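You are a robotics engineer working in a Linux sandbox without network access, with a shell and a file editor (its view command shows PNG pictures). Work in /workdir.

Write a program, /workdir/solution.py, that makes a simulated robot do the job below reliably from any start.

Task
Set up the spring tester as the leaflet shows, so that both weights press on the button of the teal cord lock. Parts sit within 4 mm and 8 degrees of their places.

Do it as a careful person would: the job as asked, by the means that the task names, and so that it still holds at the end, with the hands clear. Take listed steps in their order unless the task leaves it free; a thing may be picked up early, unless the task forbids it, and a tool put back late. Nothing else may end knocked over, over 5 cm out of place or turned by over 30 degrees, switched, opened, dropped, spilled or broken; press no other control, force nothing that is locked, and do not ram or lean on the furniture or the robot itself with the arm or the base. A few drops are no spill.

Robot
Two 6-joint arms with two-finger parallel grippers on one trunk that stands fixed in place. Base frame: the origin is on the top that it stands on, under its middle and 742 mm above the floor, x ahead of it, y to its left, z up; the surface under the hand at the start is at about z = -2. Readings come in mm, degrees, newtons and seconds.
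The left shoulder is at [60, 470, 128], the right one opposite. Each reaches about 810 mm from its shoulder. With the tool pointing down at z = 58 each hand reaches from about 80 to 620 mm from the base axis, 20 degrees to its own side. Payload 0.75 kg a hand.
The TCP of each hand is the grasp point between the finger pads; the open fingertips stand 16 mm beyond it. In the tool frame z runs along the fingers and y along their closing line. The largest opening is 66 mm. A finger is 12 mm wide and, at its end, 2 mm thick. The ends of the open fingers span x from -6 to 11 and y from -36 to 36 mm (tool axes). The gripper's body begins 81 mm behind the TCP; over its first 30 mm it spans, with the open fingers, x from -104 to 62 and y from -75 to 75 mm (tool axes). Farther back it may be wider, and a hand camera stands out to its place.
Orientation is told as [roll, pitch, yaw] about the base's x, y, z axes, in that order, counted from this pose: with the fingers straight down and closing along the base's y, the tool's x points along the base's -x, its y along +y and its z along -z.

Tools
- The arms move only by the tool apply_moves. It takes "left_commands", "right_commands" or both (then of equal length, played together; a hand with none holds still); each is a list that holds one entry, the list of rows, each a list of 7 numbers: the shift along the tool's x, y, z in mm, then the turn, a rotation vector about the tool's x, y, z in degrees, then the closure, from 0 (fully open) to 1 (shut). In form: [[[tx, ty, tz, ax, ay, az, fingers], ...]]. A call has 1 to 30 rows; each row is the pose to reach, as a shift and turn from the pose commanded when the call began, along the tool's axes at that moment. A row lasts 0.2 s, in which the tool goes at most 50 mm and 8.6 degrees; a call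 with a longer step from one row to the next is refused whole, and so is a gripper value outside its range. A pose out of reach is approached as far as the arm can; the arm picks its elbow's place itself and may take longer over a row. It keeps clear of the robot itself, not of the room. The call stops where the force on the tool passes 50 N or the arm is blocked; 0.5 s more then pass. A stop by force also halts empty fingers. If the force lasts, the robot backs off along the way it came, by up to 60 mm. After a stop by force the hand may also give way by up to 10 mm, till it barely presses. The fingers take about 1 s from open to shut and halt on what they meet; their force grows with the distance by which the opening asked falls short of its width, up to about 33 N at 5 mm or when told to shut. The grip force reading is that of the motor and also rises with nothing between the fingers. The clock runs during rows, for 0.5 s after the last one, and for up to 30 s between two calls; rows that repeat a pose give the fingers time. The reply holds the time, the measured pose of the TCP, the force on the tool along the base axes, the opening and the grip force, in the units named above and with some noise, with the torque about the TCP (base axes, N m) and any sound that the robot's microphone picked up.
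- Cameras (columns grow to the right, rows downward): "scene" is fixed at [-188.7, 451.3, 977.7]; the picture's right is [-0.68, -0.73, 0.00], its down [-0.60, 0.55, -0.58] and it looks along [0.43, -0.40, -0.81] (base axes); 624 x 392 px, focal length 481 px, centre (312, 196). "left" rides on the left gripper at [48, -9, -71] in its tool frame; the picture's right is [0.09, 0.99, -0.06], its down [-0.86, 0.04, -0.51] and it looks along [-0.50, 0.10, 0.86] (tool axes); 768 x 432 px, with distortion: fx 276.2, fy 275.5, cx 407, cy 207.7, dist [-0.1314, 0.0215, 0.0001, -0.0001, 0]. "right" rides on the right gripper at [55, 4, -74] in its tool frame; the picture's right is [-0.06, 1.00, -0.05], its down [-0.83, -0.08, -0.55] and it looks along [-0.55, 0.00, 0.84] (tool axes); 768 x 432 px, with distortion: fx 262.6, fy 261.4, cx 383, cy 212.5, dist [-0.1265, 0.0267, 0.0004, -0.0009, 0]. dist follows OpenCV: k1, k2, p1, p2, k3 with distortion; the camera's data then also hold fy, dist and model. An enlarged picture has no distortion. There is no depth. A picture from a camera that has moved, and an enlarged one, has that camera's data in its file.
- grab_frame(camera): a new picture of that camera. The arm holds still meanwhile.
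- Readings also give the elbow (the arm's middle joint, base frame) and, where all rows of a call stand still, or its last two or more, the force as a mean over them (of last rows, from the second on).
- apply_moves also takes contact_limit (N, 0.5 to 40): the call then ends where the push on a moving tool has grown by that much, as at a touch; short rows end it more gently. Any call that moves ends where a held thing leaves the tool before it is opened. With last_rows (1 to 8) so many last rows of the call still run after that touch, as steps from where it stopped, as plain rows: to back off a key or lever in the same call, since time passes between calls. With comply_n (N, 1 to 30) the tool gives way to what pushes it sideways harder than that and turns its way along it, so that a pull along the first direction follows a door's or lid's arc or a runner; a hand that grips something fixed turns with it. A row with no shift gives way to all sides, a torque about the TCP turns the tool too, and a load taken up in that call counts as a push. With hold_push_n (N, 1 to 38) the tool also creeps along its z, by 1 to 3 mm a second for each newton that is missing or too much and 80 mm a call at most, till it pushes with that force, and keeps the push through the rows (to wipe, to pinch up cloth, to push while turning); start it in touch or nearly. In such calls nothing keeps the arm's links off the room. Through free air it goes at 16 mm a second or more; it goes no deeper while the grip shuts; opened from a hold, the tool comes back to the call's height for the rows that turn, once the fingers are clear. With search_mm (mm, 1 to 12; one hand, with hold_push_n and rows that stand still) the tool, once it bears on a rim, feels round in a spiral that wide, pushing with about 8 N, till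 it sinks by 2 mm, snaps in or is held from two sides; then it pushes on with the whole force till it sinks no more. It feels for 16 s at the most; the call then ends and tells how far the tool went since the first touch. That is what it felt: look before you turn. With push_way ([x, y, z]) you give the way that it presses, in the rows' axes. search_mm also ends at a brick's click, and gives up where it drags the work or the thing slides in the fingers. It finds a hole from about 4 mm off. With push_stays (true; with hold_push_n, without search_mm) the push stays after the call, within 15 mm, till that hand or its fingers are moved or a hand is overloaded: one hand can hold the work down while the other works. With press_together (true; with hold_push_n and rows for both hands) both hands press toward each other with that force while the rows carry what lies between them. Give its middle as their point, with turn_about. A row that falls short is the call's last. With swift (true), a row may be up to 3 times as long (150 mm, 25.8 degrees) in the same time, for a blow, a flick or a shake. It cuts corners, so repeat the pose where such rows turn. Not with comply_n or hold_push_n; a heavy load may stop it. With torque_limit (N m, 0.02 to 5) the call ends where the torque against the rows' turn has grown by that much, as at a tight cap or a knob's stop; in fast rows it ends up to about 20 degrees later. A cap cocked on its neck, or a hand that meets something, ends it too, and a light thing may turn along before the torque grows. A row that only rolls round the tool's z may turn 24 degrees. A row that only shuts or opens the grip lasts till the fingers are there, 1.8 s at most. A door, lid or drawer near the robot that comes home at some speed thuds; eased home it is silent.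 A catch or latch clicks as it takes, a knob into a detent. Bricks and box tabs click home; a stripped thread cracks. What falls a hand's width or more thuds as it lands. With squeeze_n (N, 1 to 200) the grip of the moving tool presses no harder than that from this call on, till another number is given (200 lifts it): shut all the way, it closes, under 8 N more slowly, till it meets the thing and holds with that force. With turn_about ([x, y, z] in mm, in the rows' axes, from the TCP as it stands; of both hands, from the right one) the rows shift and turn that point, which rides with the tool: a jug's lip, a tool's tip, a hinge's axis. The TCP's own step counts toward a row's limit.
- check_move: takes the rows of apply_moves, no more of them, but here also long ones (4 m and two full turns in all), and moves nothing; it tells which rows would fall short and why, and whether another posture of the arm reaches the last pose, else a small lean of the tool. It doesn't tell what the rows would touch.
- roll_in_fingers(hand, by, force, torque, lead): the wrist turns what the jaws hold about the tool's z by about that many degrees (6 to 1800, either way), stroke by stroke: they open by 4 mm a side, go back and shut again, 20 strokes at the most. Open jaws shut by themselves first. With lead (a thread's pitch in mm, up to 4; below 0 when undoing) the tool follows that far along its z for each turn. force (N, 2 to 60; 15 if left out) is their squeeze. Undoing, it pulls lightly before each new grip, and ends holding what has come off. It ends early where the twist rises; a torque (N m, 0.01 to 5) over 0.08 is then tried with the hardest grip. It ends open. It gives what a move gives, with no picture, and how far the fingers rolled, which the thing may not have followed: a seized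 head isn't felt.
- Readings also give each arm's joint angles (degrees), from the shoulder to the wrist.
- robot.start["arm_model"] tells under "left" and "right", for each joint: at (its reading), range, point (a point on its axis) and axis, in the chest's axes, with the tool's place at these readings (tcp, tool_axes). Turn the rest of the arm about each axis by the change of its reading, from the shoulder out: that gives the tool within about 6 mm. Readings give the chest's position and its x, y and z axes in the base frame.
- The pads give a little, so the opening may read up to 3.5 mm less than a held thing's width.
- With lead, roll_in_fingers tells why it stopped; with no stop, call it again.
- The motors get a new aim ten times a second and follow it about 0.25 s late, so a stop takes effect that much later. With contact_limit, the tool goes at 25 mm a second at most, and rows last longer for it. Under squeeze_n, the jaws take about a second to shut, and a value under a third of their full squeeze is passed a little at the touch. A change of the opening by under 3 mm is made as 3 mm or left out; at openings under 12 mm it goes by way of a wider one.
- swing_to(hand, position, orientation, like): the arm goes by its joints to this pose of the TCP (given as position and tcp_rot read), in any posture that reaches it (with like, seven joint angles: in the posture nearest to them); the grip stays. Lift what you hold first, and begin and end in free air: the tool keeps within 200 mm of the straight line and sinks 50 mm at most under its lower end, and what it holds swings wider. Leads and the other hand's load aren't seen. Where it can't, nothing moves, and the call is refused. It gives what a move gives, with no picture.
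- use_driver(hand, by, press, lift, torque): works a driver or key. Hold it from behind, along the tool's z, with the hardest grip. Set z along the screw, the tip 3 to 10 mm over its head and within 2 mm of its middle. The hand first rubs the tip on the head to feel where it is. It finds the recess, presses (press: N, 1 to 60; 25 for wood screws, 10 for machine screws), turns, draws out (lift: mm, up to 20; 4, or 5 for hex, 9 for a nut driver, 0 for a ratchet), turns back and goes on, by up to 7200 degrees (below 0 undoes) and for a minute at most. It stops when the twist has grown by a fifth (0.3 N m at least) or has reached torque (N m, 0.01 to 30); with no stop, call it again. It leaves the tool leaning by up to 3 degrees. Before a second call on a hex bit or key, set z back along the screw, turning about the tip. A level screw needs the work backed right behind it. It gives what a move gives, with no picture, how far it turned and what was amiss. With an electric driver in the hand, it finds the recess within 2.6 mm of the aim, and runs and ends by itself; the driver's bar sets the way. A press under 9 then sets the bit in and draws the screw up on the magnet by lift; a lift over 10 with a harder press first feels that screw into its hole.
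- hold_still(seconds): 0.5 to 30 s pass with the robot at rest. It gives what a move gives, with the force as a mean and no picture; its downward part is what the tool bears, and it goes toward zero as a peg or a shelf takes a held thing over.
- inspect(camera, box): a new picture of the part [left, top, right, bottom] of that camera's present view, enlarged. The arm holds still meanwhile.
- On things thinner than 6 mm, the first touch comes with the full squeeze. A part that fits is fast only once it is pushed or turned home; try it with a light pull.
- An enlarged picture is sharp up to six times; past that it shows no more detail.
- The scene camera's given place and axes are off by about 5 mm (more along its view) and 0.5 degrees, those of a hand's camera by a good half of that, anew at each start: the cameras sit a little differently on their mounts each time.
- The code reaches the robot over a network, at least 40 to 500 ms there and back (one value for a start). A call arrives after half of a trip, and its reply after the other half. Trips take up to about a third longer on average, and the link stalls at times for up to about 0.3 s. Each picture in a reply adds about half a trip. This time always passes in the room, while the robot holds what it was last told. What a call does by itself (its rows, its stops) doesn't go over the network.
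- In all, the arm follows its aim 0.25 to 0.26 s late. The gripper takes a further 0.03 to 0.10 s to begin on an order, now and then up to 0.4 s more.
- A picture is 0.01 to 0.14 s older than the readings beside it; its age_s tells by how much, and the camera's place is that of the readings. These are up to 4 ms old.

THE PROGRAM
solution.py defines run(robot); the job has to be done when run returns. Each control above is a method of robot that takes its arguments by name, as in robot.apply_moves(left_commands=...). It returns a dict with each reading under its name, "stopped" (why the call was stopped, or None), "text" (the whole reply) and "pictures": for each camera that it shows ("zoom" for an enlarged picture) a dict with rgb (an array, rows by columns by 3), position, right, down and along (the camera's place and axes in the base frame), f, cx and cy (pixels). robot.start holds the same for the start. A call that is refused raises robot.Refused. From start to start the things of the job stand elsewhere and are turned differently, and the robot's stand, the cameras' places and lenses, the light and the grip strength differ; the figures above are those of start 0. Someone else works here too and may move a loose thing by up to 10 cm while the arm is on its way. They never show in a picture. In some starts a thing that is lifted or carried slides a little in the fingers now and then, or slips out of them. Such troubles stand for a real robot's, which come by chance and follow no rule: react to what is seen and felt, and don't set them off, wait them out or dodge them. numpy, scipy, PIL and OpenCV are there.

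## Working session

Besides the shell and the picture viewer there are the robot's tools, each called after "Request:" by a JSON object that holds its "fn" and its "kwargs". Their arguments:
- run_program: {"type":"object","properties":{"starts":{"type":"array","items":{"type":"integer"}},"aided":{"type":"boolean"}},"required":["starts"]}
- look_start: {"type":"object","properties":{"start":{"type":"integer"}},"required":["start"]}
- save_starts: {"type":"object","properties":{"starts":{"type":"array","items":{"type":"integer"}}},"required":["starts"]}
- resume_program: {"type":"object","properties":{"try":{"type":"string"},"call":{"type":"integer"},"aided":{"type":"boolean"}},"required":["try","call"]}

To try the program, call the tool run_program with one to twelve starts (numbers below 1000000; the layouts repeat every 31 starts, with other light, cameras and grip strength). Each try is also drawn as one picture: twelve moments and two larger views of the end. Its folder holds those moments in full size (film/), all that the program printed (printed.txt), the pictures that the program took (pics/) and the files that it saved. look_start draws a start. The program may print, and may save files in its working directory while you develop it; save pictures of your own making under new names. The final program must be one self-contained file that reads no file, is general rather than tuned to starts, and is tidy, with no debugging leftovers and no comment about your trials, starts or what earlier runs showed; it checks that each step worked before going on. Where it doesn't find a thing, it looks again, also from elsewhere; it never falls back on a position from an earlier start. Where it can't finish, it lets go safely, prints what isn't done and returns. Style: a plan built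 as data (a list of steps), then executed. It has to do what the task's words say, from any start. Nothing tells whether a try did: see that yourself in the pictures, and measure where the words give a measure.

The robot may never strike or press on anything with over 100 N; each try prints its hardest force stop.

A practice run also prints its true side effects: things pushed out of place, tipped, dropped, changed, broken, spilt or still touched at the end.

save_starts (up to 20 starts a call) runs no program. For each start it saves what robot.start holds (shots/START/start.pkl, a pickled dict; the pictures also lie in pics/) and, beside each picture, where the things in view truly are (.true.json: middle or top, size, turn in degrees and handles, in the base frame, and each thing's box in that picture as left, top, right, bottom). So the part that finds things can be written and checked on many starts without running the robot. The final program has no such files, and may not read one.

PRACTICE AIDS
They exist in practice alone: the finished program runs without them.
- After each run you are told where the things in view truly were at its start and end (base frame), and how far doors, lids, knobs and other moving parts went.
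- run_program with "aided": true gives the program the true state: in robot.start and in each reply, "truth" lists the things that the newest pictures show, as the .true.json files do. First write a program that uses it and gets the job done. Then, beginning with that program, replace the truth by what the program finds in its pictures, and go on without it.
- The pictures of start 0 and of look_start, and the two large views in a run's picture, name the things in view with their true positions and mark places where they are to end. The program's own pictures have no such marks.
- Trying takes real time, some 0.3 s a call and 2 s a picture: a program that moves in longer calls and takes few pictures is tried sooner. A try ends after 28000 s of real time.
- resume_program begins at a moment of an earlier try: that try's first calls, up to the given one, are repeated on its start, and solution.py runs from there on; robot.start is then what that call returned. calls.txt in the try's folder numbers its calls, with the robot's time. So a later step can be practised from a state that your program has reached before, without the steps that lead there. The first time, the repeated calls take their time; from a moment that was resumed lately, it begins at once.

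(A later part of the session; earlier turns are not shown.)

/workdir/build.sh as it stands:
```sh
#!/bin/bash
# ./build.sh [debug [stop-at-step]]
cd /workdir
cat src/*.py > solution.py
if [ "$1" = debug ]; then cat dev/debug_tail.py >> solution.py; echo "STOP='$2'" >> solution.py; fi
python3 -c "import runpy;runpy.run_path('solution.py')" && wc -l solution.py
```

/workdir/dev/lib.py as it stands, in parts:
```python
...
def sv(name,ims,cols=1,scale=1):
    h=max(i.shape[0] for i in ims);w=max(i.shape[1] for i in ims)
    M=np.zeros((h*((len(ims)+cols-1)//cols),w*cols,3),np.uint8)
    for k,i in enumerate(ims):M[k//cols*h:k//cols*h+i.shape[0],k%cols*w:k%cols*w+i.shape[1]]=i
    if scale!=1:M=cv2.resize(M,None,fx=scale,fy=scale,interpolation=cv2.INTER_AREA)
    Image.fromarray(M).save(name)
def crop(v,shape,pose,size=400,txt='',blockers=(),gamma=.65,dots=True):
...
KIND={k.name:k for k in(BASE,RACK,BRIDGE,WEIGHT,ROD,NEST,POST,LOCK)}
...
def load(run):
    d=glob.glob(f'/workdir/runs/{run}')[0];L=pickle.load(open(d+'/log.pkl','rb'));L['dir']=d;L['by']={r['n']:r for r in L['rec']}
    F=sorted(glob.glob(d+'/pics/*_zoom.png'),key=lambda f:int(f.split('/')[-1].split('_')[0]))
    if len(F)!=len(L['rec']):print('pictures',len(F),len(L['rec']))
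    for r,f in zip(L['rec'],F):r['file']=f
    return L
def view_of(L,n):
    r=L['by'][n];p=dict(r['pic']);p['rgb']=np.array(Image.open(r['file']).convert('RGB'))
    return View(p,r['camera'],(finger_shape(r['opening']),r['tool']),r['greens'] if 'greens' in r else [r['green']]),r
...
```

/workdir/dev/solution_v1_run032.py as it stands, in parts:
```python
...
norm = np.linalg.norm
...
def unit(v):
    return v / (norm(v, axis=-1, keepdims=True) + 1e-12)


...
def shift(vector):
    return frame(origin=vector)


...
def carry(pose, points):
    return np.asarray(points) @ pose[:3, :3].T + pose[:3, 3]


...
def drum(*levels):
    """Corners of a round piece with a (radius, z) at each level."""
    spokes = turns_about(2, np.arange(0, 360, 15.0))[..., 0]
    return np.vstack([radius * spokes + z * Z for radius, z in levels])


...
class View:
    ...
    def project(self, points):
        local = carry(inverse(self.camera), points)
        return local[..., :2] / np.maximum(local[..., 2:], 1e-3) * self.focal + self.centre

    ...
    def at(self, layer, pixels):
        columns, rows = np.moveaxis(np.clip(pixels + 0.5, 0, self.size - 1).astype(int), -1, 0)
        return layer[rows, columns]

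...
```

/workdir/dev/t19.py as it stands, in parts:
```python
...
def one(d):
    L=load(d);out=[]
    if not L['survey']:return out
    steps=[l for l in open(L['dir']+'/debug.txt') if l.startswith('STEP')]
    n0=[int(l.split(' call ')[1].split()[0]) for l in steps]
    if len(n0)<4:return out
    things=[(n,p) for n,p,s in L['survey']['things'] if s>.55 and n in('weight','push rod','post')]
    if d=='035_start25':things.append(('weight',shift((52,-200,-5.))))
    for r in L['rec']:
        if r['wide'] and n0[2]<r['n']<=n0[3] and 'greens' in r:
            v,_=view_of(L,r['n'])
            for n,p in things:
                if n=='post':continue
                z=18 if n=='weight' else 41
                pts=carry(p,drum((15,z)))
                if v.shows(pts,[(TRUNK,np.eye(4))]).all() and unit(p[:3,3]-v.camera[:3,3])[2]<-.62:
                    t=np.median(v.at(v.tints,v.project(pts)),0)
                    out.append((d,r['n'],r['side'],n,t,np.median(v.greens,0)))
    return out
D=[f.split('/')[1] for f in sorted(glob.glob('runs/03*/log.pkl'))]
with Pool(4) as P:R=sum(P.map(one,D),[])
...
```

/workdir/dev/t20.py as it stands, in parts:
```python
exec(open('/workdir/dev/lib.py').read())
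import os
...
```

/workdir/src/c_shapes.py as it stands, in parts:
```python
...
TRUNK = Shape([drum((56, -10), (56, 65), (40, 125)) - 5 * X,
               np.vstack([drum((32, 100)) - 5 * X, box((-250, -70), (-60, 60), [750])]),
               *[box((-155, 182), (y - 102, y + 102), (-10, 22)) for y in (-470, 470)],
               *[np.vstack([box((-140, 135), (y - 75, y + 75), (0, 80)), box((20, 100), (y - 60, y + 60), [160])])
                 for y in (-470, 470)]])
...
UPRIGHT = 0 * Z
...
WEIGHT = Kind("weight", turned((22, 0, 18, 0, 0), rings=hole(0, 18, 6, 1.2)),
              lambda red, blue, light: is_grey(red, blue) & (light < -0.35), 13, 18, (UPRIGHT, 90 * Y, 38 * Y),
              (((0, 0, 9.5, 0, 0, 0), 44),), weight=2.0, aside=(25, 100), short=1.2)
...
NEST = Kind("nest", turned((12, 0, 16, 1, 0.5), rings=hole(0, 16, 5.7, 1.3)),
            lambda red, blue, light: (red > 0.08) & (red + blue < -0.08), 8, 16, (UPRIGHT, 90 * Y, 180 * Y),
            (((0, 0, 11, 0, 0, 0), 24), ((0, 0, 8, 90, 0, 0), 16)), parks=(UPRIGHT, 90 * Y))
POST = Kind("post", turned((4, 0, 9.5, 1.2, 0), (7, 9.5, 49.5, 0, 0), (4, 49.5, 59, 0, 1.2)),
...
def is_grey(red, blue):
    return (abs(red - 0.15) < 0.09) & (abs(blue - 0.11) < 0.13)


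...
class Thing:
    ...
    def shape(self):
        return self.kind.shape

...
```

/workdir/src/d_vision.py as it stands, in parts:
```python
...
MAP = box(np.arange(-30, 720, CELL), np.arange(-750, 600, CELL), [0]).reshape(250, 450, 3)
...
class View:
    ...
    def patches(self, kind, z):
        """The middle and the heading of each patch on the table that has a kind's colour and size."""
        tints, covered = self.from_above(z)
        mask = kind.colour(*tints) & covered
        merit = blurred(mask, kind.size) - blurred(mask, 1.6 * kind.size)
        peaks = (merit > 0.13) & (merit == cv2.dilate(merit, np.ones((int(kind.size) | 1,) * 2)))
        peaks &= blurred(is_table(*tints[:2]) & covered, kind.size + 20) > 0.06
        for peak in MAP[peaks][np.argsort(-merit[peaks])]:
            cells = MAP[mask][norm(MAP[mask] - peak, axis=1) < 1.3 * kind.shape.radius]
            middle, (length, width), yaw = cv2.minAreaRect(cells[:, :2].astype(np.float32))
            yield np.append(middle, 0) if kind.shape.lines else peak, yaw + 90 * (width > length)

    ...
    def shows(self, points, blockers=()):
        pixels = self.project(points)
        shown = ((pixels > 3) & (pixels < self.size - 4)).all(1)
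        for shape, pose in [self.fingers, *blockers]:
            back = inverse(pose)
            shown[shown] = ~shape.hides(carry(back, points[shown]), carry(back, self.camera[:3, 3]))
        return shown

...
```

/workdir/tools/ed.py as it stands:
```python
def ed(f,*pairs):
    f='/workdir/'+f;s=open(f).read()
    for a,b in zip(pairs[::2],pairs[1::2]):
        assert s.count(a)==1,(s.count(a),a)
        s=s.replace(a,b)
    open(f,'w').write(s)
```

View /workdir/v/a.png

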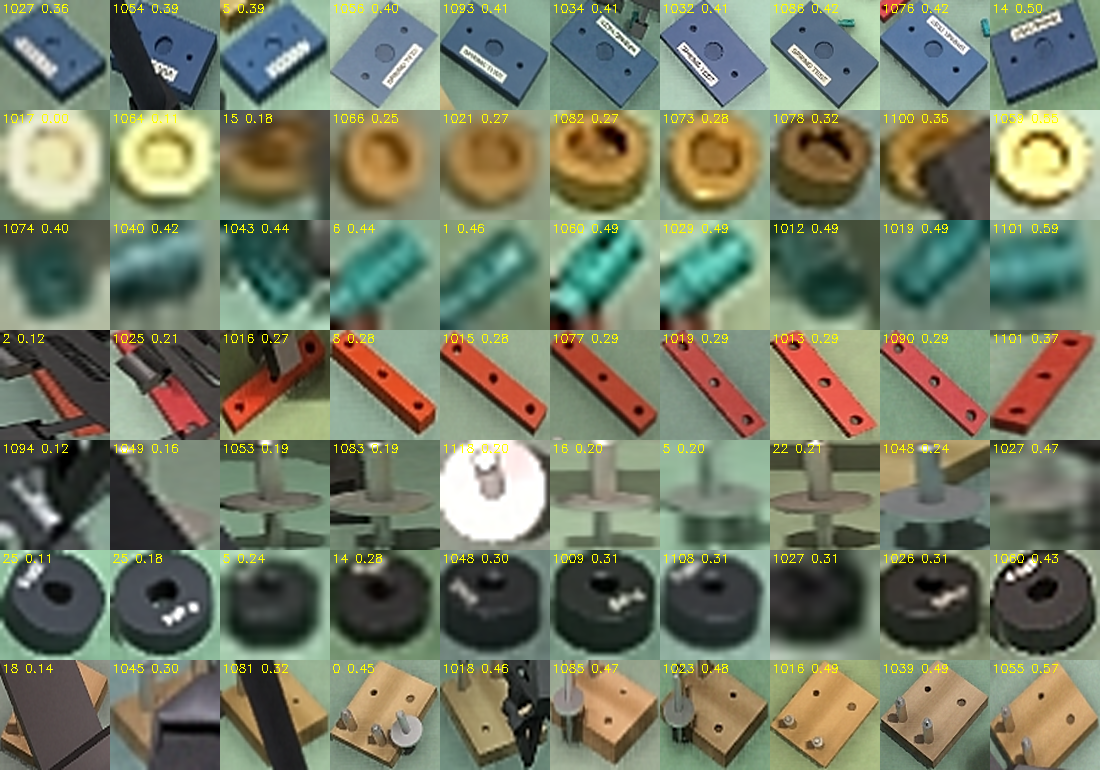

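```bash
cd /workdir && cat > dev/t22.py <<'EOF'
exec(open('/workdir/dev/lib.py').read())
from multiprocessing import Pool
cv2.setNumThreads(1)
def one(d):
    L=load(d);out=[]
    steps=[l for l in open(L['dir']+'/debug.txt') if l.startswith('STEP')]
    n0=[int(l.split(' call ')[1].split()[0]) for l in steps]
    if len(n0)<4 or not L['survey']:return out
    things=[(n,p) for n,p,s in L['survey']['things'] if s>.55 and n not in('post','base')]
    if d=='035_start25':things.append(('weight',shift((52,-200,-5.))))
    for r in L['rec']:
        if r['wide'] and n0[2]<r['n']<=n0[3]:
            v,_=view_of(L,r['n']);P={}
            for n,p in things:
                k=KIND[n];m=carry(p,k.shape.middle)
                if v.shows(carry(p,k.shape.corners),[(TRUNK,np.eye(4))]).all() and unit(m-v.camera[:3,3])[2]<-.62:
                    if n not in P:P[n]=[q for q,_ in itertools.islice(v.patches(k,r['table']+k.deck-3),8)]
                    rank=[i for i,q in enumerate(P[n]) if norm((q-m)[:2])<20]
                    out.append((d,n,rank[0] if rank else 9,norm((P[n][rank[0]]-m)[:2]) if rank else np.nan))
    return out
D=[f.split('/')[1] for f in sorted(glob.glob('runs/03*/log.pkl'))]
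with Pool(2) as P:R=sum(P.map(one,D),[])
for n in dict.fromkeys(r[1] for r in R):
    A=np.array([r[2:] for r in R if r[1]==n])
    per=sorted((round(float(np.mean([r[2]<4 for r in R if r[1]==n and r[0]==d] or [1])),2),d[4:]) for d in D)
    print(n,len(A),'top1',(A[:,0]<1).mean().round(2),'top4',(A[:,0]<4).mean().round(2),'off',np.nanmean(A[:,1]).round(1),per[:4])
EOF
echo old; python3 dev/t22.py
cat > /tmp/e2.py <<'EOF'
exec(open('/workdir/tools/ed.py').read())
ed('src/c_shapes.py',
'''    return (abs(red - 0.15) < 0.09) & (abs(blue - 0.11) < 0.13)''','''    return (abs(red - 0.18) < 0.12) & (abs(blue - 0.16) < 0.18) & (abs(red - blue) < 0.24)''',
'''is_grey(red, blue) & (light < -0.35), 13''','''is_grey(red, blue) & (light < -0.25), 13''',
'''            lambda red, blue, light: (red > 0.08) & (red + blue < -0.08), 8, 16, (UPRIGHT, 90 * Y, 180 * Y),
''','''            lambda red, blue, light: (abs(red - 0.35) < 0.27) & (np.minimum(red, 0.3) + blue < -0.08), 8, 16,
            (UPRIGHT, 90 * Y, 180 * Y),
''')
ed('src/d_vision.py',
'''kind.size + 20) > 0.06
''','''kind.size + 20) > 0.06
        peaks[peaks] = self.shows(MAP[peaks] + z * Z, [(TRUNK, np.eye(4))])
''')
EOF
python3 /tmp/e2.py; echo new; python3 dev/t22.py; python3 dev/t20.py
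```

```text
old
rack 69 top1 0.99 top4 0.99 off 3.1 [(0.67, 'start126'), (1.0, 'start107'), (1.0, 'start108'), (1.0, 'start109')]
weight 281 top1 0.59 top4 0.86 off 3.5 [(0.06, 'start25'), (0.33, 'start141'), (0.44, 'start111'), (0.67, 'start110')]
push rod 110 top1 0.89 top4 0.99 off 3.3 [(0.75, 'start133'), (1.0, 'start107'), (1.0, 'start108'), (1.0, 'start109')]
cord lock 166 top1 1.0 top4 1.0 off 3.9 [(1.0, 'start107'), (1.0, 'start108'), (1.0, 'start109'), (1.0, 'start110')]
bridge 128 top1 0.88 top4 0.99 off 6.4 [(0.67, 'start129'), (1.0, 'start107'), (1.0, 'start108'), (1.0, 'start109')]
nest 134 top1 0.89 top4 0.9 off 4.8 [(0.0, 'start129'), (0.57, 'start25'), (0.75, 'start127'), (0.75, 'start128')]
new
rack 69 top1 0.99 top4 0.99 off 3.1 [(0.67, 'start126'), (1.0, 'start107'), (1.0, 'start108'), (1.0, 'start109')]
weight 281 top1 0.68 top4 0.97 off 3.3 [(0.44, 'start141'), (0.86, 'start129'), (0.89, 'start110'), (0.89, 'start111')]
push rod 110 top1 0.9 top4 0.99 off 2.9 [(0.75, 'start133'), (1.0, 'start107'), (1.0, 'start108'), (1.0, 'start109')]
cord lock 166 top1 1.0 top4 1.0 off 3.9 [(1.0, 'start107'), (1.0, 'start108'), (1.0, 'start109'), (1.0, 'start110')]
bridge 128 top1 0.88 top4 0.99 off 6.4 [(0.67, 'start129'), (1.0, 'start107'), (1.0, 'start108'), (1.0, 'start109')]
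nest 134 top1 0.89 top4 0.9 off 5.1 [(0.0, 'start129'), (0.57, 'start25'), (0.75, 'start127'), (0.75, 'start128')]
base 157 share pct 50/10 [0.5  0.43] [(1027, 0.36), (1054, 0.39), (5, 0.39), (1056, 0.4), (1093, 0.41), (1034, 0.41), (1032, 0.41), (1086, 0.42), (1076, 0.42), (1042, 0.42)]
nest 155 share pct 50/10 [0.55 0.45] [(1017, 0.0), (1064, 0.11), (1066, 0.28), (15, 0.31), (1021, 0.32), (1100, 0.35), (1082, 0.36), (1032, 0.37), (1011, 0.38), (1016, 0.38)]
cord lock 107 share pct 50/10 [0.59 0.51] [(1074, 0.4), (1040, 0.42), (1043, 0.44), (6, 0.44), (1, 0.46), (1060, 0.49), (1029, 0.49), (1012, 0.49), (1019, 0.49), (1014, 0.5)]
bridge 156 share pct 50/10 [0.37 0.3 ] [(2, 0.12), (1025, 0.21), (1016, 0.27), (8, 0.28), (1015, 0.28), (1077, 0.29), (1019, 0.29), (1013, 0.29), (1090, 0.29), (3, 0.29)]
push rod 156 share pct 50/10 [0.48 0.27] [(1094, 0.12), (1049, 0.16), (1083, 0.19), (1118, 0.2), (16, 0.2), (5, 0.2), (1053, 0.21), (22, 0.21), (1048, 0.24), (1040, 0.25)]
weight 307 share pct 50/10 [0.45 0.36] [(5, 0.24), (1048, 0.3), (1009, 0.31), (1026, 0.32), (1079, 0.32), (1046, 0.32), (1108, 0.32), (1069, 0.33), (1027, 0.33), (16, 0.33)]
rack 155 share pct 50/10 [0.57 0.5 ] [(18, 0.14), (1045, 0.3), (1081, 0.32), (0, 0.45), (1018, 0.46), (1085, 0.47), (1023, 0.48), (1016, 0.49), (1039, 0.49), (31, 0.49)]
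```

```bash
cd /workdir && cat > dev/t23.py <<'EOF'
exec(open('/workdir/dev/lib.py').read())
ims=[]
for d in [f.split('/')[1] for f in sorted(glob.glob('runs/03*/log.pkl'))]:
    L=load(d)
    n0=[int(l.split(' call ')[1].split()[0]) for l in open(L['dir']+'/debug.txt') if l.startswith('STEP')]
    things=[(n,p) for n,p,s in L['survey']['things'] if s>.55 and n in('nest','weight')]
    for r in L['rec']:
        if r['wide'] and n0[2]<r['n']<=n0[3]:
            v,_=view_of(L,r['n'])
            for n,p in things:
                k=KIND[n];m=carry(p,k.shape.middle)
                if v.shows(carry(p,k.shape.corners),[(TRUNK,np.eye(4))]).all() and unit(m-v.camera[:3,3])[2]<-.62:
                    if not [1 for q,_ in itertools.islice(v.patches(k,r['table']+k.deck-3),4) if norm((q-m)[:2])<20]:
                        t=np.median(v.at(v.tints,v.project(carry(p,drum((9 if n=='nest' else 15,k.deck))))),0)
                        print(d,r['n'],n,t);ims.append(crop(v,k.shape,p,150,f"{d[9:]} {r['n']}",gamma=1,dots=False))
sv('v/a.png',ims,8)
EOF
python3 dev/t23.py
```

```text
030_start110 87 weight [ 0.15  0.15 -0.19]
030_start111 93 nest [0.2  0.09 0.24]
030_start111 146 weight [ 0.17  0.23 -0.19]
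030_start127 124 nest [0.15 0.07 0.29]
030_start128 128 nest [0.18 0.09 0.22]
030_start129 87 weight [ 0.15  0.11 -0.14]
030_start129 110 nest [ 0.17 -0.04  0.01]
030_start129 123 nest [0.17 0.01 0.03]
031_start131 89 nest [0.12 0.   0.09]
031_start133 123 nest [0.21 0.1  0.17]
031_start140 108 nest [0.17 0.13 0.08]
031_start141 127 weight [ 0.18  0.23 -0.06]
031_start141 162 weight [ 0.18  0.23 -0.15]
031_start141 162 weight [ 0.17  0.21 -0.19]
031_start141 165 weight [ 0.18  0.23 -0.15]
031_start141 168 weight [ 0.17  0.22 -0.2 ]
035_start21 97 nest [0.11 0.04 0.25]
035_start25 121 nest [ 0.26 -0.22 -0.09]
035_start25 182 nest [ 0.29 -0.3  -0.15]
035_start25 227 nest [ 0.25  0.05 -0.12]
035_start52 100 nest [0.08 0.16 0.23]
```

View /workdir/v/a.png

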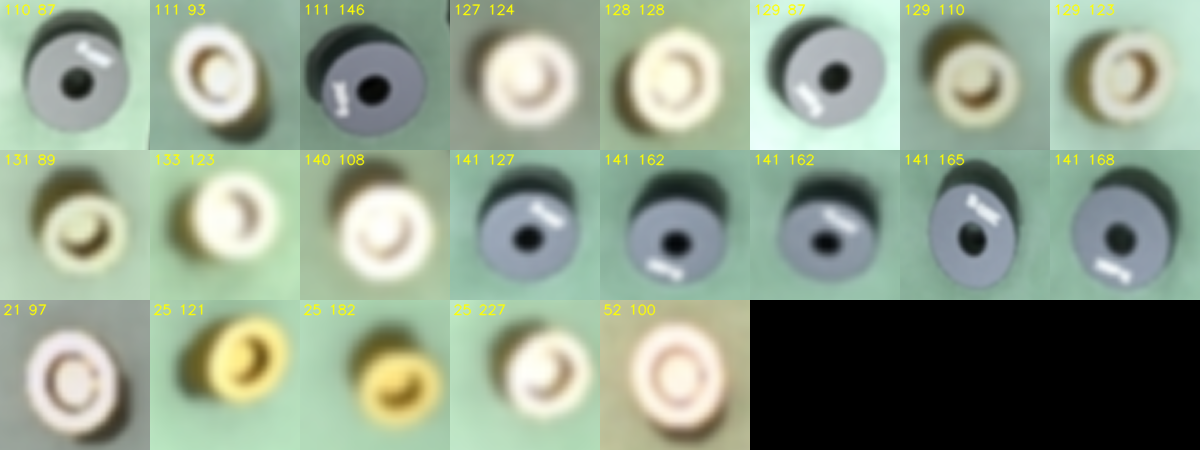

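```bash
cd /workdir && ./build.sh debug && awk 'length>120' src/*.py
```

```text
1553 solution.py
```

Request:
{"fn": "run_program", "kwargs": {"starts": [25,1066,1021,1082,1017,1048,1118,1056,1027,1013,1074,1044]}}

```text
start 25: the program ran to its end; ended at 577 s after 246 calls; force stops 0; side effects: none; picture: runs/042_start25/film.png
truly, at the start (base frame, mm): tester base middle [204.0, -1.0, 7.0], turned -35.0 degrees; brass nest middle [66.0, -151.0, 6.0], turned -121.0 degrees; cord lock middle [359.0, -44.0, 3.0], turned -43.0 degrees; tester post middle [177.0, 286.0, 40.0], turned 0.0 degrees; tester post middle [224.0, 303.0, 40.0], turned 117.0 degrees; guide bridge middle [323.0, -226.0, 5.0], turned -119.0 degrees; push rod middle [177.0, 139.0, 43.0], turned -26.0 degrees; ring weight middle [44.0, -201.0, 7.0], turned 98.0 degrees; ring weight middle [296.0, 127.0, 7.0], turned -98.0 degrees; teal lock button middle [351.0, -37.0, 3.0], slid to -0.0 (shut 0.0, open 4.0); tester rack middle [215.0, 255.0, 9.0], turned -70.0 degrees; leaflet middle [543.0, 114.0, 130.0], turned -96.0 degrees; large lock barrel middle [286.0, -365.0, 23.0], turned -59.0 degrees; large lock barrel middle [290.0, -403.0, 23.0], turned -119.0 degrees; barrel rack middle [290.0, -403.0, 7.0], turned -84.0 degrees
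truly, at the end (base frame, mm): 
truly, parts that move: teal lock button slides from 0 (shut) to 4 (open) mm: -0 at the start, -0 to -0 on the way, -0 at the end
nest into the base's pocket: the right arm stopped: stopped in row 17 (right hand): the held thing left the tool; the commanded pose is now the measured one
nest into the base's pocket: no hand can get at the nest
nest into the base's pocket: no hand can get at the nest
nest into the base's pocket: no hand can get at the nest
nest into the base's pocket: no hand can get at the nest
nest into the base's pocket: no hand can get at the nest
nest into the base's pocket: no hand can get at the nest
Not done: nest into the base's pocket; cord lock into the nest, button up; first post into the base; second post into the base; bridge onto the posts; push rod through the bridge; first weight onto the rod; second weight onto the rod; check the tester from the side; take both hands away

start 1066: the program ran to its end; ended at 995 s after 569 calls; force stops 0; side effects: none; picture: runs/042_start1066/film.png
truly, at the start (base frame, mm): tester base middle [258.0, 35.0, 1.0], turned 80.0 degrees; brass nest middle [66.0, -221.0, 0.0], turned 26.0 degrees; cord lock middle [262.0, -120.0, -3.0], turned 176.0 degrees; tester post middle [290.0, 274.0, 34.0], turned 64.0 degrees; tester post middle [338.0, 259.0, 34.0], turned 105.0 degrees; guide bridge middle [299.0, -133.0, -1.0], turned 55.0 degrees; push rod middle [61.0, 207.0, 37.0], turned 70.0 degrees; ring weight middle [81.0, 130.0, 1.0], turned -50.0 degrees; ring weight middle [358.0, 35.0, 1.0], turned -14.0 degrees; tester rack middle [302.0, 227.0, 3.0], turned -107.0 degrees; teal lock button middle [273.0, -121.0, -3.0], slid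 to -0.0 (shut 0.0, open 4.0); leaflet middle [539.0, 19.0, 124.0], turned -83.0 degrees; large lock barrel middle [297.0, -348.0, 17.0], turned -49.0 degrees; large lock barrel middle [307.0, -385.0, 17.0], turned -109.0 degrees; barrel rack middle [307.0, -385.0, 1.0], turned -74.0 degrees; large lock barrel middle [317.0, -421.0, 17.0], turned -64.0 degrees
truly, at the end (base frame, mm): tester base middle [258.0, 35.0, 1.0], turned 80.0 degrees; brass nest middle [258.0, 35.0, 12.0], turned 8.0 degrees; cord lock middle [258.0, 36.0, 19.0], turned 33.0 degrees; tester post middle [265.0, 77.0, 30.0], turned 53.0 degrees; tester post middle [250.0, -6.0, 30.0], turned 72.0 degrees; guide bridge middle [258.0, 35.0, 57.0], turned 80.0 degrees; push rod middle [258.0, 34.0, 78.0], turned 90.0 degrees; ring weight middle [258.0, 33.0, 101.0], turned -57.0 degrees; ring weight middle [257.0, 34.0, 83.0], turned -21.0 degrees; large lock barrel middle [317.0, -421.0, 17.0], turned -64.0 degrees; large lock barrel middle [307.0, -385.0, 17.0], turned -109.0 degrees; large lock barrel middle [297.0, -348.0, 17.0], turned -49.0 degrees; barrel rack middle [307.0, -385.0, 1.0], turned -74.0 degrees; leaflet middle [563.0, -546.0, 124.0], turned -122.0 degrees; tester rack middle [301.0, 227.0, 3.0], turned -107.0 degrees
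truly, parts that move: teal lock button slides from 0 (shut) to 4 (open) mm: -0 at the start, -0 to 1.2 on the way, 1.2 at the end
second post into the base: the left arm stopped: stopped in row 11 (left hand): the held thing left the tool; the commanded pose is now the measured one
second weight onto the rod: the left arm stopped: stopped in row 11 (left hand): the held thing left the tool; the commanded pose is now the measured one
The spring tester is set up.

start 1021: the program ran to its end; ended at 993 s after 502 calls; force stops 0; side effects: none; picture: runs/042_start1021/film.png
truly, at the start (base frame, mm): tester base middle [209.0, 52.0, 2.0], turned -96.0 degrees; brass nest middle [282.0, -138.0, 1.0], turned 82.0 degrees; cord lock middle [387.0, 103.0, -2.0], turned -35.0 degrees; tester post middle [252.0, 241.0, 35.0], turned -30.0 degrees; tester post middle [302.0, 239.0, 35.0], turned 133.0 degrees; guide bridge middle [166.0, -168.0, 0.0], turned 106.0 degrees; push rod middle [169.0, 315.0, 38.0], turned 38.0 degrees; ring weight middle [367.0, -109.0, 2.0], turned -95.0 degrees; ring weight middle [404.0, -162.0, 2.0], turned 133.0 degrees; leaflet middle [535.0, 86.0, 125.0], turned -80.0 degrees; teal lock button middle [378.0, 109.0, -2.0], slid to -0.0 (shut 0.0, open 4.0); tester rack middle [275.0, 198.0, 4.0], turned -92.0 degrees; large lock barrel middle [280.0, -395.0, 18.0], turned -74.0 degrees; large lock barrel middle [274.0, -433.0, 18.0], turned -134.0 degrees
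truly, at the end (base frame, mm): tester base middle [209.0, 52.0, 2.0], turned -96.0 degrees; brass nest middle [209.0, 52.0, 13.0], turned 105.0 degrees; cord lock middle [209.0, 52.0, 20.0], turned 114.0 degrees; tester post middle [204.0, 10.0, 31.0], turned -49.0 degrees; tester post middle [213.0, 93.0, 31.0], turned 99.0 degrees; guide bridge middle [209.0, 51.0, 58.0], turned 84.0 degrees; push rod middle [208.0, 51.0, 79.0], turned 57.0 degrees; ring weight middle [207.0, 50.0, 102.0], turned -72.0 degrees; ring weight middle [208.0, 50.0, 84.0], turned 172.0 degrees; large lock barrel middle [280.0, -395.0, 18.0], turned -74.0 degrees; large lock barrel middle [274.0, -433.0, 18.0], turned -134.0 degrees; large lock barrel middle [268.0, -470.0, 18.0], turned -89.0 degrees; barrel rack middle [274.0, -433.0, 2.0], turned -99.0 degrees; tester rack middle [275.0, 198.0, 4.0], turned -92.0 degrees; leaflet middle [603.0, -546.0, 125.0], turned -77.0 degrees
truly, parts that move: teal lock button slides from 0 (shut) to 4 (open) mm: -0 at the start, -0 to 1.2 on the way, 1.2 at the end
The spring tester is set up.

start 1082: the program ran to its end; ended at 1146 s after 497 calls; force stops 0; side effects: none; picture: runs/042_start1082/film.png
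truly, at the start (base frame, mm): tester base middle [310.0, 67.0, 2.0], turned -102.0 degrees; brass nest middle [235.0, -28.0, 1.0], turned -9.0 degrees; cord lock middle [190.0, -30.0, -2.0], turned -106.0 degrees; tester post middle [236.0, 310.0, 35.0], turned -47.0 degrees; tester post middle [269.0, 273.0, 35.0], turned -37.0 degrees; guide bridge middle [304.0, -242.0, 0.0], turned 75.0 degrees; push rod middle [134.0, 97.0, 38.0], turned 92.0 degrees; ring weight middle [225.0, -175.0, 2.0], turned -44.0 degrees; ring weight middle [296.0, -56.0, 2.0], turned -55.0 degrees; tester rack middle [221.0, 264.0, 4.0], turned -139.0 degrees; leaflet middle [570.0, -28.0, 125.0], turned -81.0 degrees
truly, at the end (base frame, mm): tester base middle [310.0, 67.0, 2.0], turned -102.0 degrees; brass nest middle [310.0, 68.0, 13.0], turned 15.0 degrees; cord lock middle [310.0, 68.0, 20.0], turned -175.0 degrees; tester post middle [301.0, 27.0, 31.0], turned -70.0 degrees; tester post middle [319.0, 109.0, 31.0], turned -45.0 degrees; guide bridge middle [309.0, 68.0, 58.0], turned 78.0 degrees; push rod middle [308.0, 68.0, 79.0], turned 111.0 degrees; ring weight middle [307.0, 68.0, 102.0], turned 8.0 degrees; ring weight middle [308.0, 68.0, 84.0], turned -22.0 degrees; large lock barrel middle [235.0, -475.0, 18.0], turned -83.0 degrees; large lock barrel middle [260.0, -503.0, 18.0], turned -38.0 degrees; large lock barrel middle [209.0, -447.0, 18.0], turned -23.0 degrees; barrel rack middle [235.0, -475.0, 2.0], turned -48.0 degrees; tester rack middle [220.0, 264.0, 4.0], turned -139.0 degrees; leaflet middle [513.0, -644.0, 125.0], turned -108.0 degrees
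truly, parts that move: teal lock button slides from 0 (shut) to 4 (open) mm: -0 at the start, -0 to 1.2 on the way, 1.2 at the end
nest into the base's pocket: the left arm stopped: stopped in row 8 (left hand): the held thing left the tool; the commanded pose is now the measured one
cord lock into the nest, button up: the cord lock can't be made out in the fingers
The spring tester is set up.

start 1017: the program ran to its end; ended at 977 s after 516 calls; force stops 0; side effects: none; picture: runs/042_start1017/film.png
truly, at the start (base frame, mm): tester base middle [204.0, -1.0, 7.0], turned -35.0 degrees; brass nest middle [66.0, -151.0, 6.0], turned -121.0 degrees; cord lock middle [359.0, -44.0, 3.0], turned -43.0 degrees; tester post middle [177.0, 286.0, 40.0], turned 0.0 degrees; tester post middle [224.0, 303.0, 40.0], turned 117.0 degrees; guide bridge middle [323.0, -226.0, 5.0], turned -119.0 degrees; push rod middle [177.0, 139.0, 43.0], turned -26.0 degrees; ring weight middle [44.0, -201.0, 7.0], turned 98.0 degrees; ring weight middle [296.0, 127.0, 7.0], turned -98.0 degrees; teal lock button middle [351.0, -37.0, 3.0], slid to -0.0 (shut 0.0, open 4.0); tester rack middle [215.0, 255.0, 9.0], turned -70.0 degrees; leaflet middle [543.0, 114.0, 130.0], turned -96.0 degrees; large lock barrel middle [286.0, -365.0, 23.0], turned -59.0 degrees
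truly, at the end (base frame, mm): tester base middle [204.0, -1.0, 7.0], turned -35.0 degrees; brass nest middle [204.0, -1.0, 18.0], turned -125.0 degrees; cord lock middle [203.0, -1.0, 25.0], turned -18.0 degrees; tester post middle [238.0, -25.0, 36.0], turned 78.0 degrees; tester post middle [169.0, 23.0, 36.0], turned 96.0 degrees; guide bridge middle [204.0, 0.0, 63.0], turned 145.0 degrees; push rod middle [205.0, -1.0, 84.0], turned -29.0 degrees; ring weight middle [205.0, -1.0, 89.0], turned 80.0 degrees; ring weight middle [206.0, -1.0, 107.0], turned -117.0 degrees; large lock barrel middle [294.0, -441.0, 23.0], turned -74.0 degrees; large lock barrel middle [290.0, -403.0, 23.0], turned -119.0 degrees; large lock barrel middle [286.0, -365.0, 23.0], turned -59.0 degrees; barrel rack middle [290.0, -403.0, 7.0], turned -84.0 degrees; leaflet middle [550.0, -551.0, 130.0], turned -59.0 degrees; tester rack middle [215.0, 256.0, 9.0], turned -70.0 degrees; leaflet middle [543.0, 114.0, 130.0], turned -96.0 degrees
truly, parts that move: teal lock button slides from 0 (shut) to 4 (open) mm: -0 at the start, -0 to 1.2 on the way, 1.2 at the end
bridge onto the posts: the right arm stopped: stopped in row 10 (right hand): the held thing left the tool; the commanded pose is now the measured one
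The spring tester is set up.

start 1048: the program ran to its end; ended at 866 s after 492 calls; force stops 0; side effects: none; picture: runs/042_start1048/film.png
truly, at the start (base frame, mm): tester base middle [204.0, -1.0, 7.0], turned -35.0 degrees; brass nest middle [66.0, -151.0, 6.0], turned -121.0 degrees; cord lock middle [359.0, -44.0, 3.0], turned -43.0 degrees; tester post middle [177.0, 286.0, 40.0], turned 0.0 degrees; tester post middle [224.0, 303.0, 40.0], turned 117.0 degrees; guide bridge middle [323.0, -226.0, 5.0], turned -119.0 degrees; push rod middle [177.0, 139.0, 43.0], turned -26.0 degrees; ring weight middle [44.0, -202.0, 7.0], turned 98.0 degrees; ring weight middle [296.0, 127.0, 7.0], turned -98.0 degrees; teal lock button middle [351.0, -37.0, 3.0], slid to -0.0 (shut 0.0, open 4.0); leaflet middle [543.0, 114.0, 130.0], turned -96.0 degrees; tester rack middle [215.0, 255.0, 9.0], turned -70.0 degrees; large lock barrel middle [286.0, -366.0, 23.0], turned -59.0 degrees; large lock barrel middle [290.0, -403.0, 23.0], turned -119.0 degrees; barrel rack middle [290.0, -403.0, 7.0], turned -84.0 degrees
truly, at the end (base frame, mm): tester base middle [204.0, -1.0, 7.0], turned -35.0 degrees; brass nest middle [204.0, -1.0, 18.0], turned -136.0 degrees; cord lock middle [204.0, -1.0, 25.0], turned -19.0 degrees; tester post middle [238.0, -25.0, 36.0], turned 4.0 degrees; tester post middle [169.0, 23.0, 36.0], turned 93.0 degrees; guide bridge middle [203.0, 0.0, 63.0], turned -35.0 degrees; push rod middle [203.0, 1.0, 84.0], turned -29.0 degrees; ring weight middle [203.0, 2.0, 107.0], turned 75.0 degrees; ring weight middle [203.0, 1.0, 89.0], turned -117.0 degrees; large lock barrel middle [294.0, -441.0, 23.0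], turned -74.0 degrees; large lock barrel middle [290.0, -403.0, 23.0], turned -119.0 degrees; large lock barrel middle [286.0, -366.0, 23.0], turned -59.0 degrees; barrel rack middle [290.0, -403.0, 7.0], turned -84.0 degrees; leaflet middle [550.0, -551.0, 130.0], turned -59.0 degrees; tester rack middle [215.0, 255.0, 9.0], turned -70.0 degrees; leaflet middle [543.0, 114.0, 130.0], turned -96.0 degrees
truly, parts that move: teal lock button slides from 0 (shut) to 4 (open) mm: -0 at the start, -0 to 1.3 on the way, 1.3 at the end
The spring tester is set up.

start 1118: the program ran to its end; ended at 921 s after 526 calls; force stops 0; side effects: none; picture: runs/042_start1118/film.png
truly, at the start (base frame, mm): tester base middle [170.0, -63.0, 6.0], turned -48.0 degrees; brass nest middle [381.0, 81.0, 5.0], turned -73.0 degrees; cord lock middle [322.0, -85.0, 2.0], turned 53.0 degrees; tester post middle [231.0, 282.0, 39.0], turned 127.0 degrees; tester post middle [280.0, 272.0, 39.0], turned 54.0 degrees; guide bridge middle [377.0, -110.0, 4.0], turned 77.0 degrees; push rod middle [175.0, 75.0, 42.0], turned 157.0 degrees; ring weight middle [331.0, -36.0, 6.0], turned 6.0 degrees; ring weight middle [212.0, -189.0, 6.0], turned -50.0 degrees; teal lock button middle [315.0, -94.0, 2.0], slid to -0.0 (shut 0.0, open 4.0); tester rack middle [248.0, 236.0, 8.0], turned -101.0 degrees; large lock barrel middle [283.0, -335.0, 22.0], turned -98.0 degrees; leaflet middle [607.0, 55.0, 129.0], turned -91.0 degrees; large lock barrel middle [263.0, -367.0, 22.0], turned -158.0 degrees; barrel rack middle [263.0, -367.0, 6.0], turned -123.0 degrees; large lock barrel middle [242.0, -399.0, 22.0], turned -113.0 degrees
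truly, at the end (base frame, mm): tester base middle [170.0, -63.0, 6.0], turned -48.0 degrees; brass nest middle [170.0, -63.0, 17.0], turned -104.0 degrees; cord lock middle [170.0, -63.0, 24.0], turned 161.0 degrees; tester post middle [198.0, -94.0, 35.0], turned 154.0 degrees; tester post middle [141.0, -32.0, 35.0], turned 23.0 degrees; guide bridge middle [169.0, -63.0, 62.0], turned 132.0 degrees; push rod middle [169.0, -64.0, 83.0], turned 136.0 degrees; ring weight middle [169.0, -65.0, 88.0], turned 22.0 degrees; ring weight middle [168.0, -65.0, 106.0], turned -48.0 degrees; large lock barrel middle [242.0, -399.0, 22.0], turned -113.0 degrees; large lock barrel middle [263.0, -367.0, 22.0], turned -158.0 degrees; large lock barrel middle [283.0, -335.0, 22.0], turned -98.0 degrees; leaflet middle [520.0, -528.0, 129.0], turned -101.0 degrees; barrel rack middle [263.0, -367.0, 6.0], turned -123.0 degrees; tester rack middle [247.0, 236.0, 8.0], turned -101.0 degrees
truly, parts that move: teal lock button slides from 0 (shut) to 4 (open) mm: -0 at the start, -0 to 1.3 on the way, 1.3 at the end
The spring tester is set up.

start 1056: the program ran to its end; ended at 1055 s after 587 calls; force stops 0; side effects: none; picture: runs/042_start1056/film.png
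truly, at the start (base frame, mm): tester base middle [170.0, -63.0, 6.0], turned -48.0 degrees; brass nest middle [381.0, 81.0, 5.0], turned -73.0 degrees; cord lock middle [322.0, -85.0, 2.0], turned 53.0 degrees; tester post middle [231.0, 282.0, 39.0], turned 127.0 degrees; tester post middle [280.0, 272.0, 39.0], turned 54.0 degrees; guide bridge middle [377.0, -110.0, 4.0], turned 77.0 degrees; push rod middle [175.0, 75.0, 42.0], turned 157.0 degrees; ring weight middle [331.0, -36.0, 6.0], turned 6.0 degrees; ring weight middle [212.0, -189.0, 6.0], turned -50.0 degrees; teal lock button middle [315.0, -94.0, 2.0], slid to -0.0 (shut 0.0, open 4.0); tester rack middle [248.0, 236.0, 8.0], turned -101.0 degrees; large lock barrel middle [283.0, -335.0, 22.0], turned -98.0 degrees; leaflet middle [607.0, 55.0, 129.0], turned -91.0 degrees; large lock barrel middle [263.0, -367.0, 22.0], turned -158.0 degrees; barrel rack middle [263.0, -367.0, 6.0], turned -123.0 degrees; large lock barrel middle [242.0, -399.0, 22.0], turned -113.0 degrees
truly, at the end (base frame, mm): tester base middle [170.0, -63.0, 6.0], turned -48.0 degrees; brass nest middle [170.0, -62.0, 17.0], turned -109.0 degrees; cord lock middle [169.0, -63.0, 24.0], turned 148.0 degrees; tester post middle [198.0, -94.0, 35.0], turned 150.0 degrees; tester post middle [141.0, -32.0, 35.0], turned 19.0 degrees; guide bridge middle [170.0, -63.0, 62.0], turned 132.0 degrees; push rod middle [171.0, -62.0, 83.0], turned 137.0 degrees; ring weight middle [171.0, -61.0, 88.0], turned 18.0 degrees; ring weight middle [171.0, -60.0, 106.0], turned -36.0 degrees; large lock barrel middle [242.0, -399.0, 22.0], turned -113.0 degrees; large lock barrel middle [263.0, -367.0, 22.0], turned -158.0 degrees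; large lock barrel middle [283.0, -335.0, 22.0], turned -98.0 degrees; barrel rack middle [263.0, -367.0, 6.0], turned -123.0 degrees; leaflet middle [520.0, -528.0, 129.0], turned -101.0 degrees; tester rack middle [248.0, 236.0, 8.0], turned -101.0 degrees
truly, parts that move: teal lock button slides from 0 (shut) to 4 (open) mm: -0 at the start, -0 to 1.2 on the way, 1.2 at the end
cord lock into the nest, button up: the cord lock can't be made out in the fingers
cord lock into the nest, button up: the cord lock caught on the rim
cord lock into the nest, button up: the cord lock caught on the rim
The spring tester is set up.

start 1027: the program ran to its end; ended at 984 s after 510 calls; force stops 0; side effects: none; picture: runs/042_start1027/film.png
truly, at the start (base frame, mm): tester base middle [157.0, -58.0, 0.0], turned -82.0 degrees; cord lock middle [251.0, 223.0, -3.0], turned -136.0 degrees; tester post middle [314.0, 191.0, 33.0], turned -18.0 degrees; tester post middle [360.0, 171.0, 33.0], turned 91.0 degrees; guide bridge middle [357.0, -231.0, -2.0], turned -113.0 degrees; push rod middle [394.0, 78.0, 37.0], turned -98.0 degrees; ring weight middle [289.0, -99.0, 0.0], turned -150.0 degrees; ring weight middle [363.0, -111.0, 0.0], turned 168.0 degrees; tester rack middle [320.0, 143.0, 2.0], turned -114.0 degrees; teal lock button middle [260.0, 231.0, -3.0], slid to -0.0 (shut 0.0, open 4.0); leaflet middle [587.0, -131.0, 124.0], turned -90.0 degrees; large lock barrel middle [249.0, -498.0, 17.0], turned -71.0 degrees
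truly, at the end (base frame, mm): tester base middle [157.0, -58.0, 0.0], turned -82.0 degrees; brass nest middle [157.0, -58.0, 11.0], turned 160.0 degrees; cord lock middle [157.0, -57.0, 19.0], turned 174.0 degrees; tester post middle [163.0, -99.0, 29.0], turned -47.0 degrees; tester post middle [151.0, -16.0, 29.0], turned 46.0 degrees; guide bridge middle [157.0, -57.0, 56.0], turned -82.0 degrees; push rod middle [156.0, -57.0, 78.0], turned -137.0 degrees; ring weight middle [155.0, -56.0, 100.0], turned -127.0 degrees; ring weight middle [156.0, -56.0, 82.0], turned -166.0 degrees; large lock barrel middle [249.0, -498.0, 17.0], turned -71.0 degrees; large lock barrel middle [246.0, -536.0, 17.0], turned -131.0 degrees; barrel rack middle [246.0, -536.0, 0.0], turned -96.0 degrees; large lock barrel middle [242.0, -574.0, 17.0], turned -86.0 degrees; leaflet middle [522.0, -634.0, 124.0], turned -70.0 degrees; tester rack middle [320.0, 142.0, 2.0], turned -115.0 degrees
truly, parts that move: teal lock button slides from 0 (shut) to 4 (open) mm: -0 at the start, -0 to 1.2 on the way, 1.2 at the end
nest into the base's pocket: the right arm stopped: stopped in row 19 (right hand): the held thing left the tool; the commanded pose is now the measured one
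The spring tester is set up.

start 1013: the program ran to its end; ended at 1169 s after 624 calls; force stops 0; side effects: none; picture: runs/042_start1013/film.png
truly, at the start (base frame, mm): tester base middle [369.0, 209.0, 2.0], turned -100.0 degrees; brass nest middle [203.0, 122.0, 1.0], turned 169.0 degrees; cord lock middle [214.0, 60.0, -1.0], turned 76.0 degrees; tester post middle [329.0, 414.0, 35.0], turned 38.0 degrees; tester post middle [370.0, 443.0, 35.0], turned -156.0 degrees; guide bridge middle [143.0, -3.0, 0.0], turned 172.0 degrees; push rod middle [335.0, 68.0, 39.0], turned -57.0 degrees; ring weight middle [266.0, 156.0, 2.0], turned 43.0 degrees; ring weight middle [282.0, -20.0, 2.0], turned 66.0 degrees; teal lock button middle [212.0, 49.0, -1.0], slid to -0.0 (shut 0.0, open 4.0); tester rack middle [374.0, 395.0, 4.0], turned -54.0 degrees; leaflet middle [575.0, 91.0, 126.0], turned -99.0 degrees; large lock barrel middle [149.0, -240.0, 19.0], turned -78.0 degrees; large lock barrel middle [141.0, -278.0, 19.0], turned -138.0 degrees; barrel rack middle [141.0, -278.0, 2.0], turned -103.0 degrees; large lock barrel middle [132.0, -315.0, 19.0], turned -93.0 degrees
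truly, at the end (base frame, mm): tester base middle [369.0, 209.0, 2.0], turned -100.0 degrees; brass nest middle [369.0, 209.0, 13.0], turned -159.0 degrees; cord lock middle [369.0, 209.0, 21.0], turned 81.0 degrees; tester post middle [377.0, 250.0, 31.0], turned 38.0 degrees; tester post middle [362.0, 167.0, 31.0], turned -157.0 degrees; guide bridge middle [370.0, 208.0, 58.0], turned -100.0 degrees; push rod middle [370.0, 208.0, 80.0], turned -49.0 degrees; ring weight middle [371.0, 208.0, 84.0], turned 49.0 degrees; ring weight middle [371.0, 208.0, 102.0], turned 96.0 degrees; leaflet middle [454.0, -506.0, 126.0], turned -117.0 degrees; tester rack middle [374.0, 395.0, 4.0], turned -54.0 degrees; teal lock button middle [369.0, 209.0, 31.0], slid to 1.3 (shut 0.0, open 4.0); large lock barrel middle [132.0, -315.0, 19.0], turned -93.0 degrees; large lock barrel middle [141.0, -278.0, 19.0], turned -138.0 degrees; large lock barrel middle [149.0, -240.0, 19.0], turned -78.0 degrees; barrel rack middle [141.0, -278.0, 2.0], turned -103.0 degrees
truly, parts that move: teal lock button slides from 0 (shut) to 4 (open) mm: -0 at the start, -0 to 1.3 on the way, 1.3 at the end
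bridge onto the posts: the bridge caught on the rim
The spring tester is set up.

start 1074: the program ran to its end; ended at 865 s after 510 calls; force stops 0; side effects: none; picture: runs/042_start1074/film.png
truly, at the start (base frame, mm): tester base middle [310.0, 103.0, -1.0], turned -109.0 degrees; brass nest middle [149.0, 172.0, -2.0], turned 118.0 degrees; cord lock middle [417.0, -24.0, -4.0], turned -132.0 degrees; tester post middle [303.0, 355.0, 32.0], turned 173.0 degrees; tester post middle [353.0, 359.0, 32.0], turned 116.0 degrees; guide bridge middle [470.0, 221.0, -3.0], turned -78.0 degrees; push rod middle [359.0, 4.0, 36.0], turned 180.0 degrees; ring weight middle [119.0, 69.0, -1.0], turned -34.0 degrees; ring weight middle [306.0, -54.0, -1.0], turned -1.0 degrees; teal lock button middle [424.0, -15.0, -4.0], slid to -0.0 (shut 0.0, open 4.0); tester rack middle [331.0, 315.0, 1.0], turned -85.0 degrees; leaflet middle [606.0, -32.0, 123.0], turned -91.0 degrees; barrel rack middle [183.0, -365.0, -1.0], turned -30.0 degrees
truly, at the end (base frame, mm): tester base middle [310.0, 103.0, -1.0], turned -109.0 degrees; brass nest middle [310.0, 102.0, 10.0], turned 150.0 degrees; cord lock middle [310.0, 102.0, 18.0], turned -67.0 degrees; tester post middle [296.0, 63.0, 28.0], turned 134.0 degrees; tester post middle [324.0, 143.0, 28.0], turned 93.0 degrees; guide bridge middle [310.0, 103.0, 55.0], turned -109.0 degrees; push rod middle [310.0, 104.0, 77.0], turned -168.0 degrees; ring weight middle [310.0, 104.0, 99.0], turned -7.0 degrees; ring weight middle [310.0, 105.0, 81.0], turned 15.0 degrees; large lock barrel middle [216.0, -383.0, 16.0], turned -20.0 degrees; tester rack middle [331.0, 315.0, 1.0], turned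 -85.0 degrees; large lock barrel middle [183.0, -365.0, 16.0], turned -65.0 degrees; barrel rack middle [183.0, -365.0, -1.0], turned -30.0 degrees; large lock barrel middle [150.0, -346.0, 16.0], turned -5.0 degrees; leaflet middle [540.0, -610.0, 123.0], turned -86.0 degrees; teal lock button middle [310.0, 102.0, 28.0], slid to 1.3 (shut 0.0, open 4.0)
truly, parts that move: teal lock button slides from 0 (shut) to 4 (open) mm: -0 at the start, -0 to 1.3 on the way, 1.3 at the end
The spring tester is set up.

start 1044: the program ran to its end; ended at 1018 s after 555 calls; force stops 0; side effects: none; picture: runs/042_start1044/film.png
truly, at the start (base frame, mm): tester base middle [369.0, 209.0, 2.0], turned -100.0 degrees; brass nest middle [203.0, 122.0, 1.0], turned 169.0 degrees; cord lock middle [214.0, 60.0, -1.0], turned 76.0 degrees; tester post middle [329.0, 414.0, 35.0], turned 38.0 degrees; tester post middle [370.0, 443.0, 35.0], turned -156.0 degrees; guide bridge middle [143.0, -3.0, 0.0], turned 172.0 degrees; push rod middle [335.0, 68.0, 39.0], turned -57.0 degrees; ring weight middle [266.0, 156.0, 2.0], turned 43.0 degrees; ring weight middle [282.0, -20.0, 2.0], turned 66.0 degrees; teal lock button middle [212.0, 49.0, -1.0], slid to -0.0 (shut 0.0, open 4.0); tester rack middle [374.0, 395.0, 4.0], turned -54.0 degrees; leaflet middle [575.0, 91.0, 126.0], turned -99.0 degrees; large lock barrel middle [149.0, -240.0, 19.0], turned -78.0 degrees; barrel rack middle [141.0, -278.0, 2.0], turned -103.0 degrees
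truly, at the end (base frame, mm): tester base middle [369.0, 209.0, 2.0], turned -100.0 degrees; brass nest middle [369.0, 209.0, 13.0], turned -172.0 degrees; cord lock middle [369.0, 209.0, 21.0], turned 95.0 degrees; tester post middle [376.0, 250.0, 31.0], turned 19.0 degrees; tester post middle [362.0, 167.0, 31.0], turned -153.0 degrees; guide bridge middle [370.0, 208.0, 58.0], turned 80.0 degrees; push rod middle [371.0, 208.0, 80.0], turned -29.0 degrees; ring weight middle [371.0, 208.0, 84.0], turned 63.0 degrees; ring weight middle [372.0, 208.0, 102.0], turned 100.0 degrees; leaflet middle [454.0, -506.0, 126.0], turned -117.0 degrees; tester rack middle [374.0, 395.0, 4.0], turned -55.0 degrees; teal lock button middle [369.0, 209.0, 31.0], slid to 1.2 (shut 0.0, open 4.0); large lock barrel middle [149.0, -240.0, 19.0], turned -78.0 degrees; barrel rack middle [141.0, -278.0, 2.0], turned -103.0 degrees; button rack middle [159.0, -624.0, 2.0], turned -102.0 degrees
truly, parts that move: teal lock button slides from 0 (shut) to 4 (open) mm: -0 at the start, -0 to 1.2 on the way, 1.2 at the end
The spring tester is set up.
```

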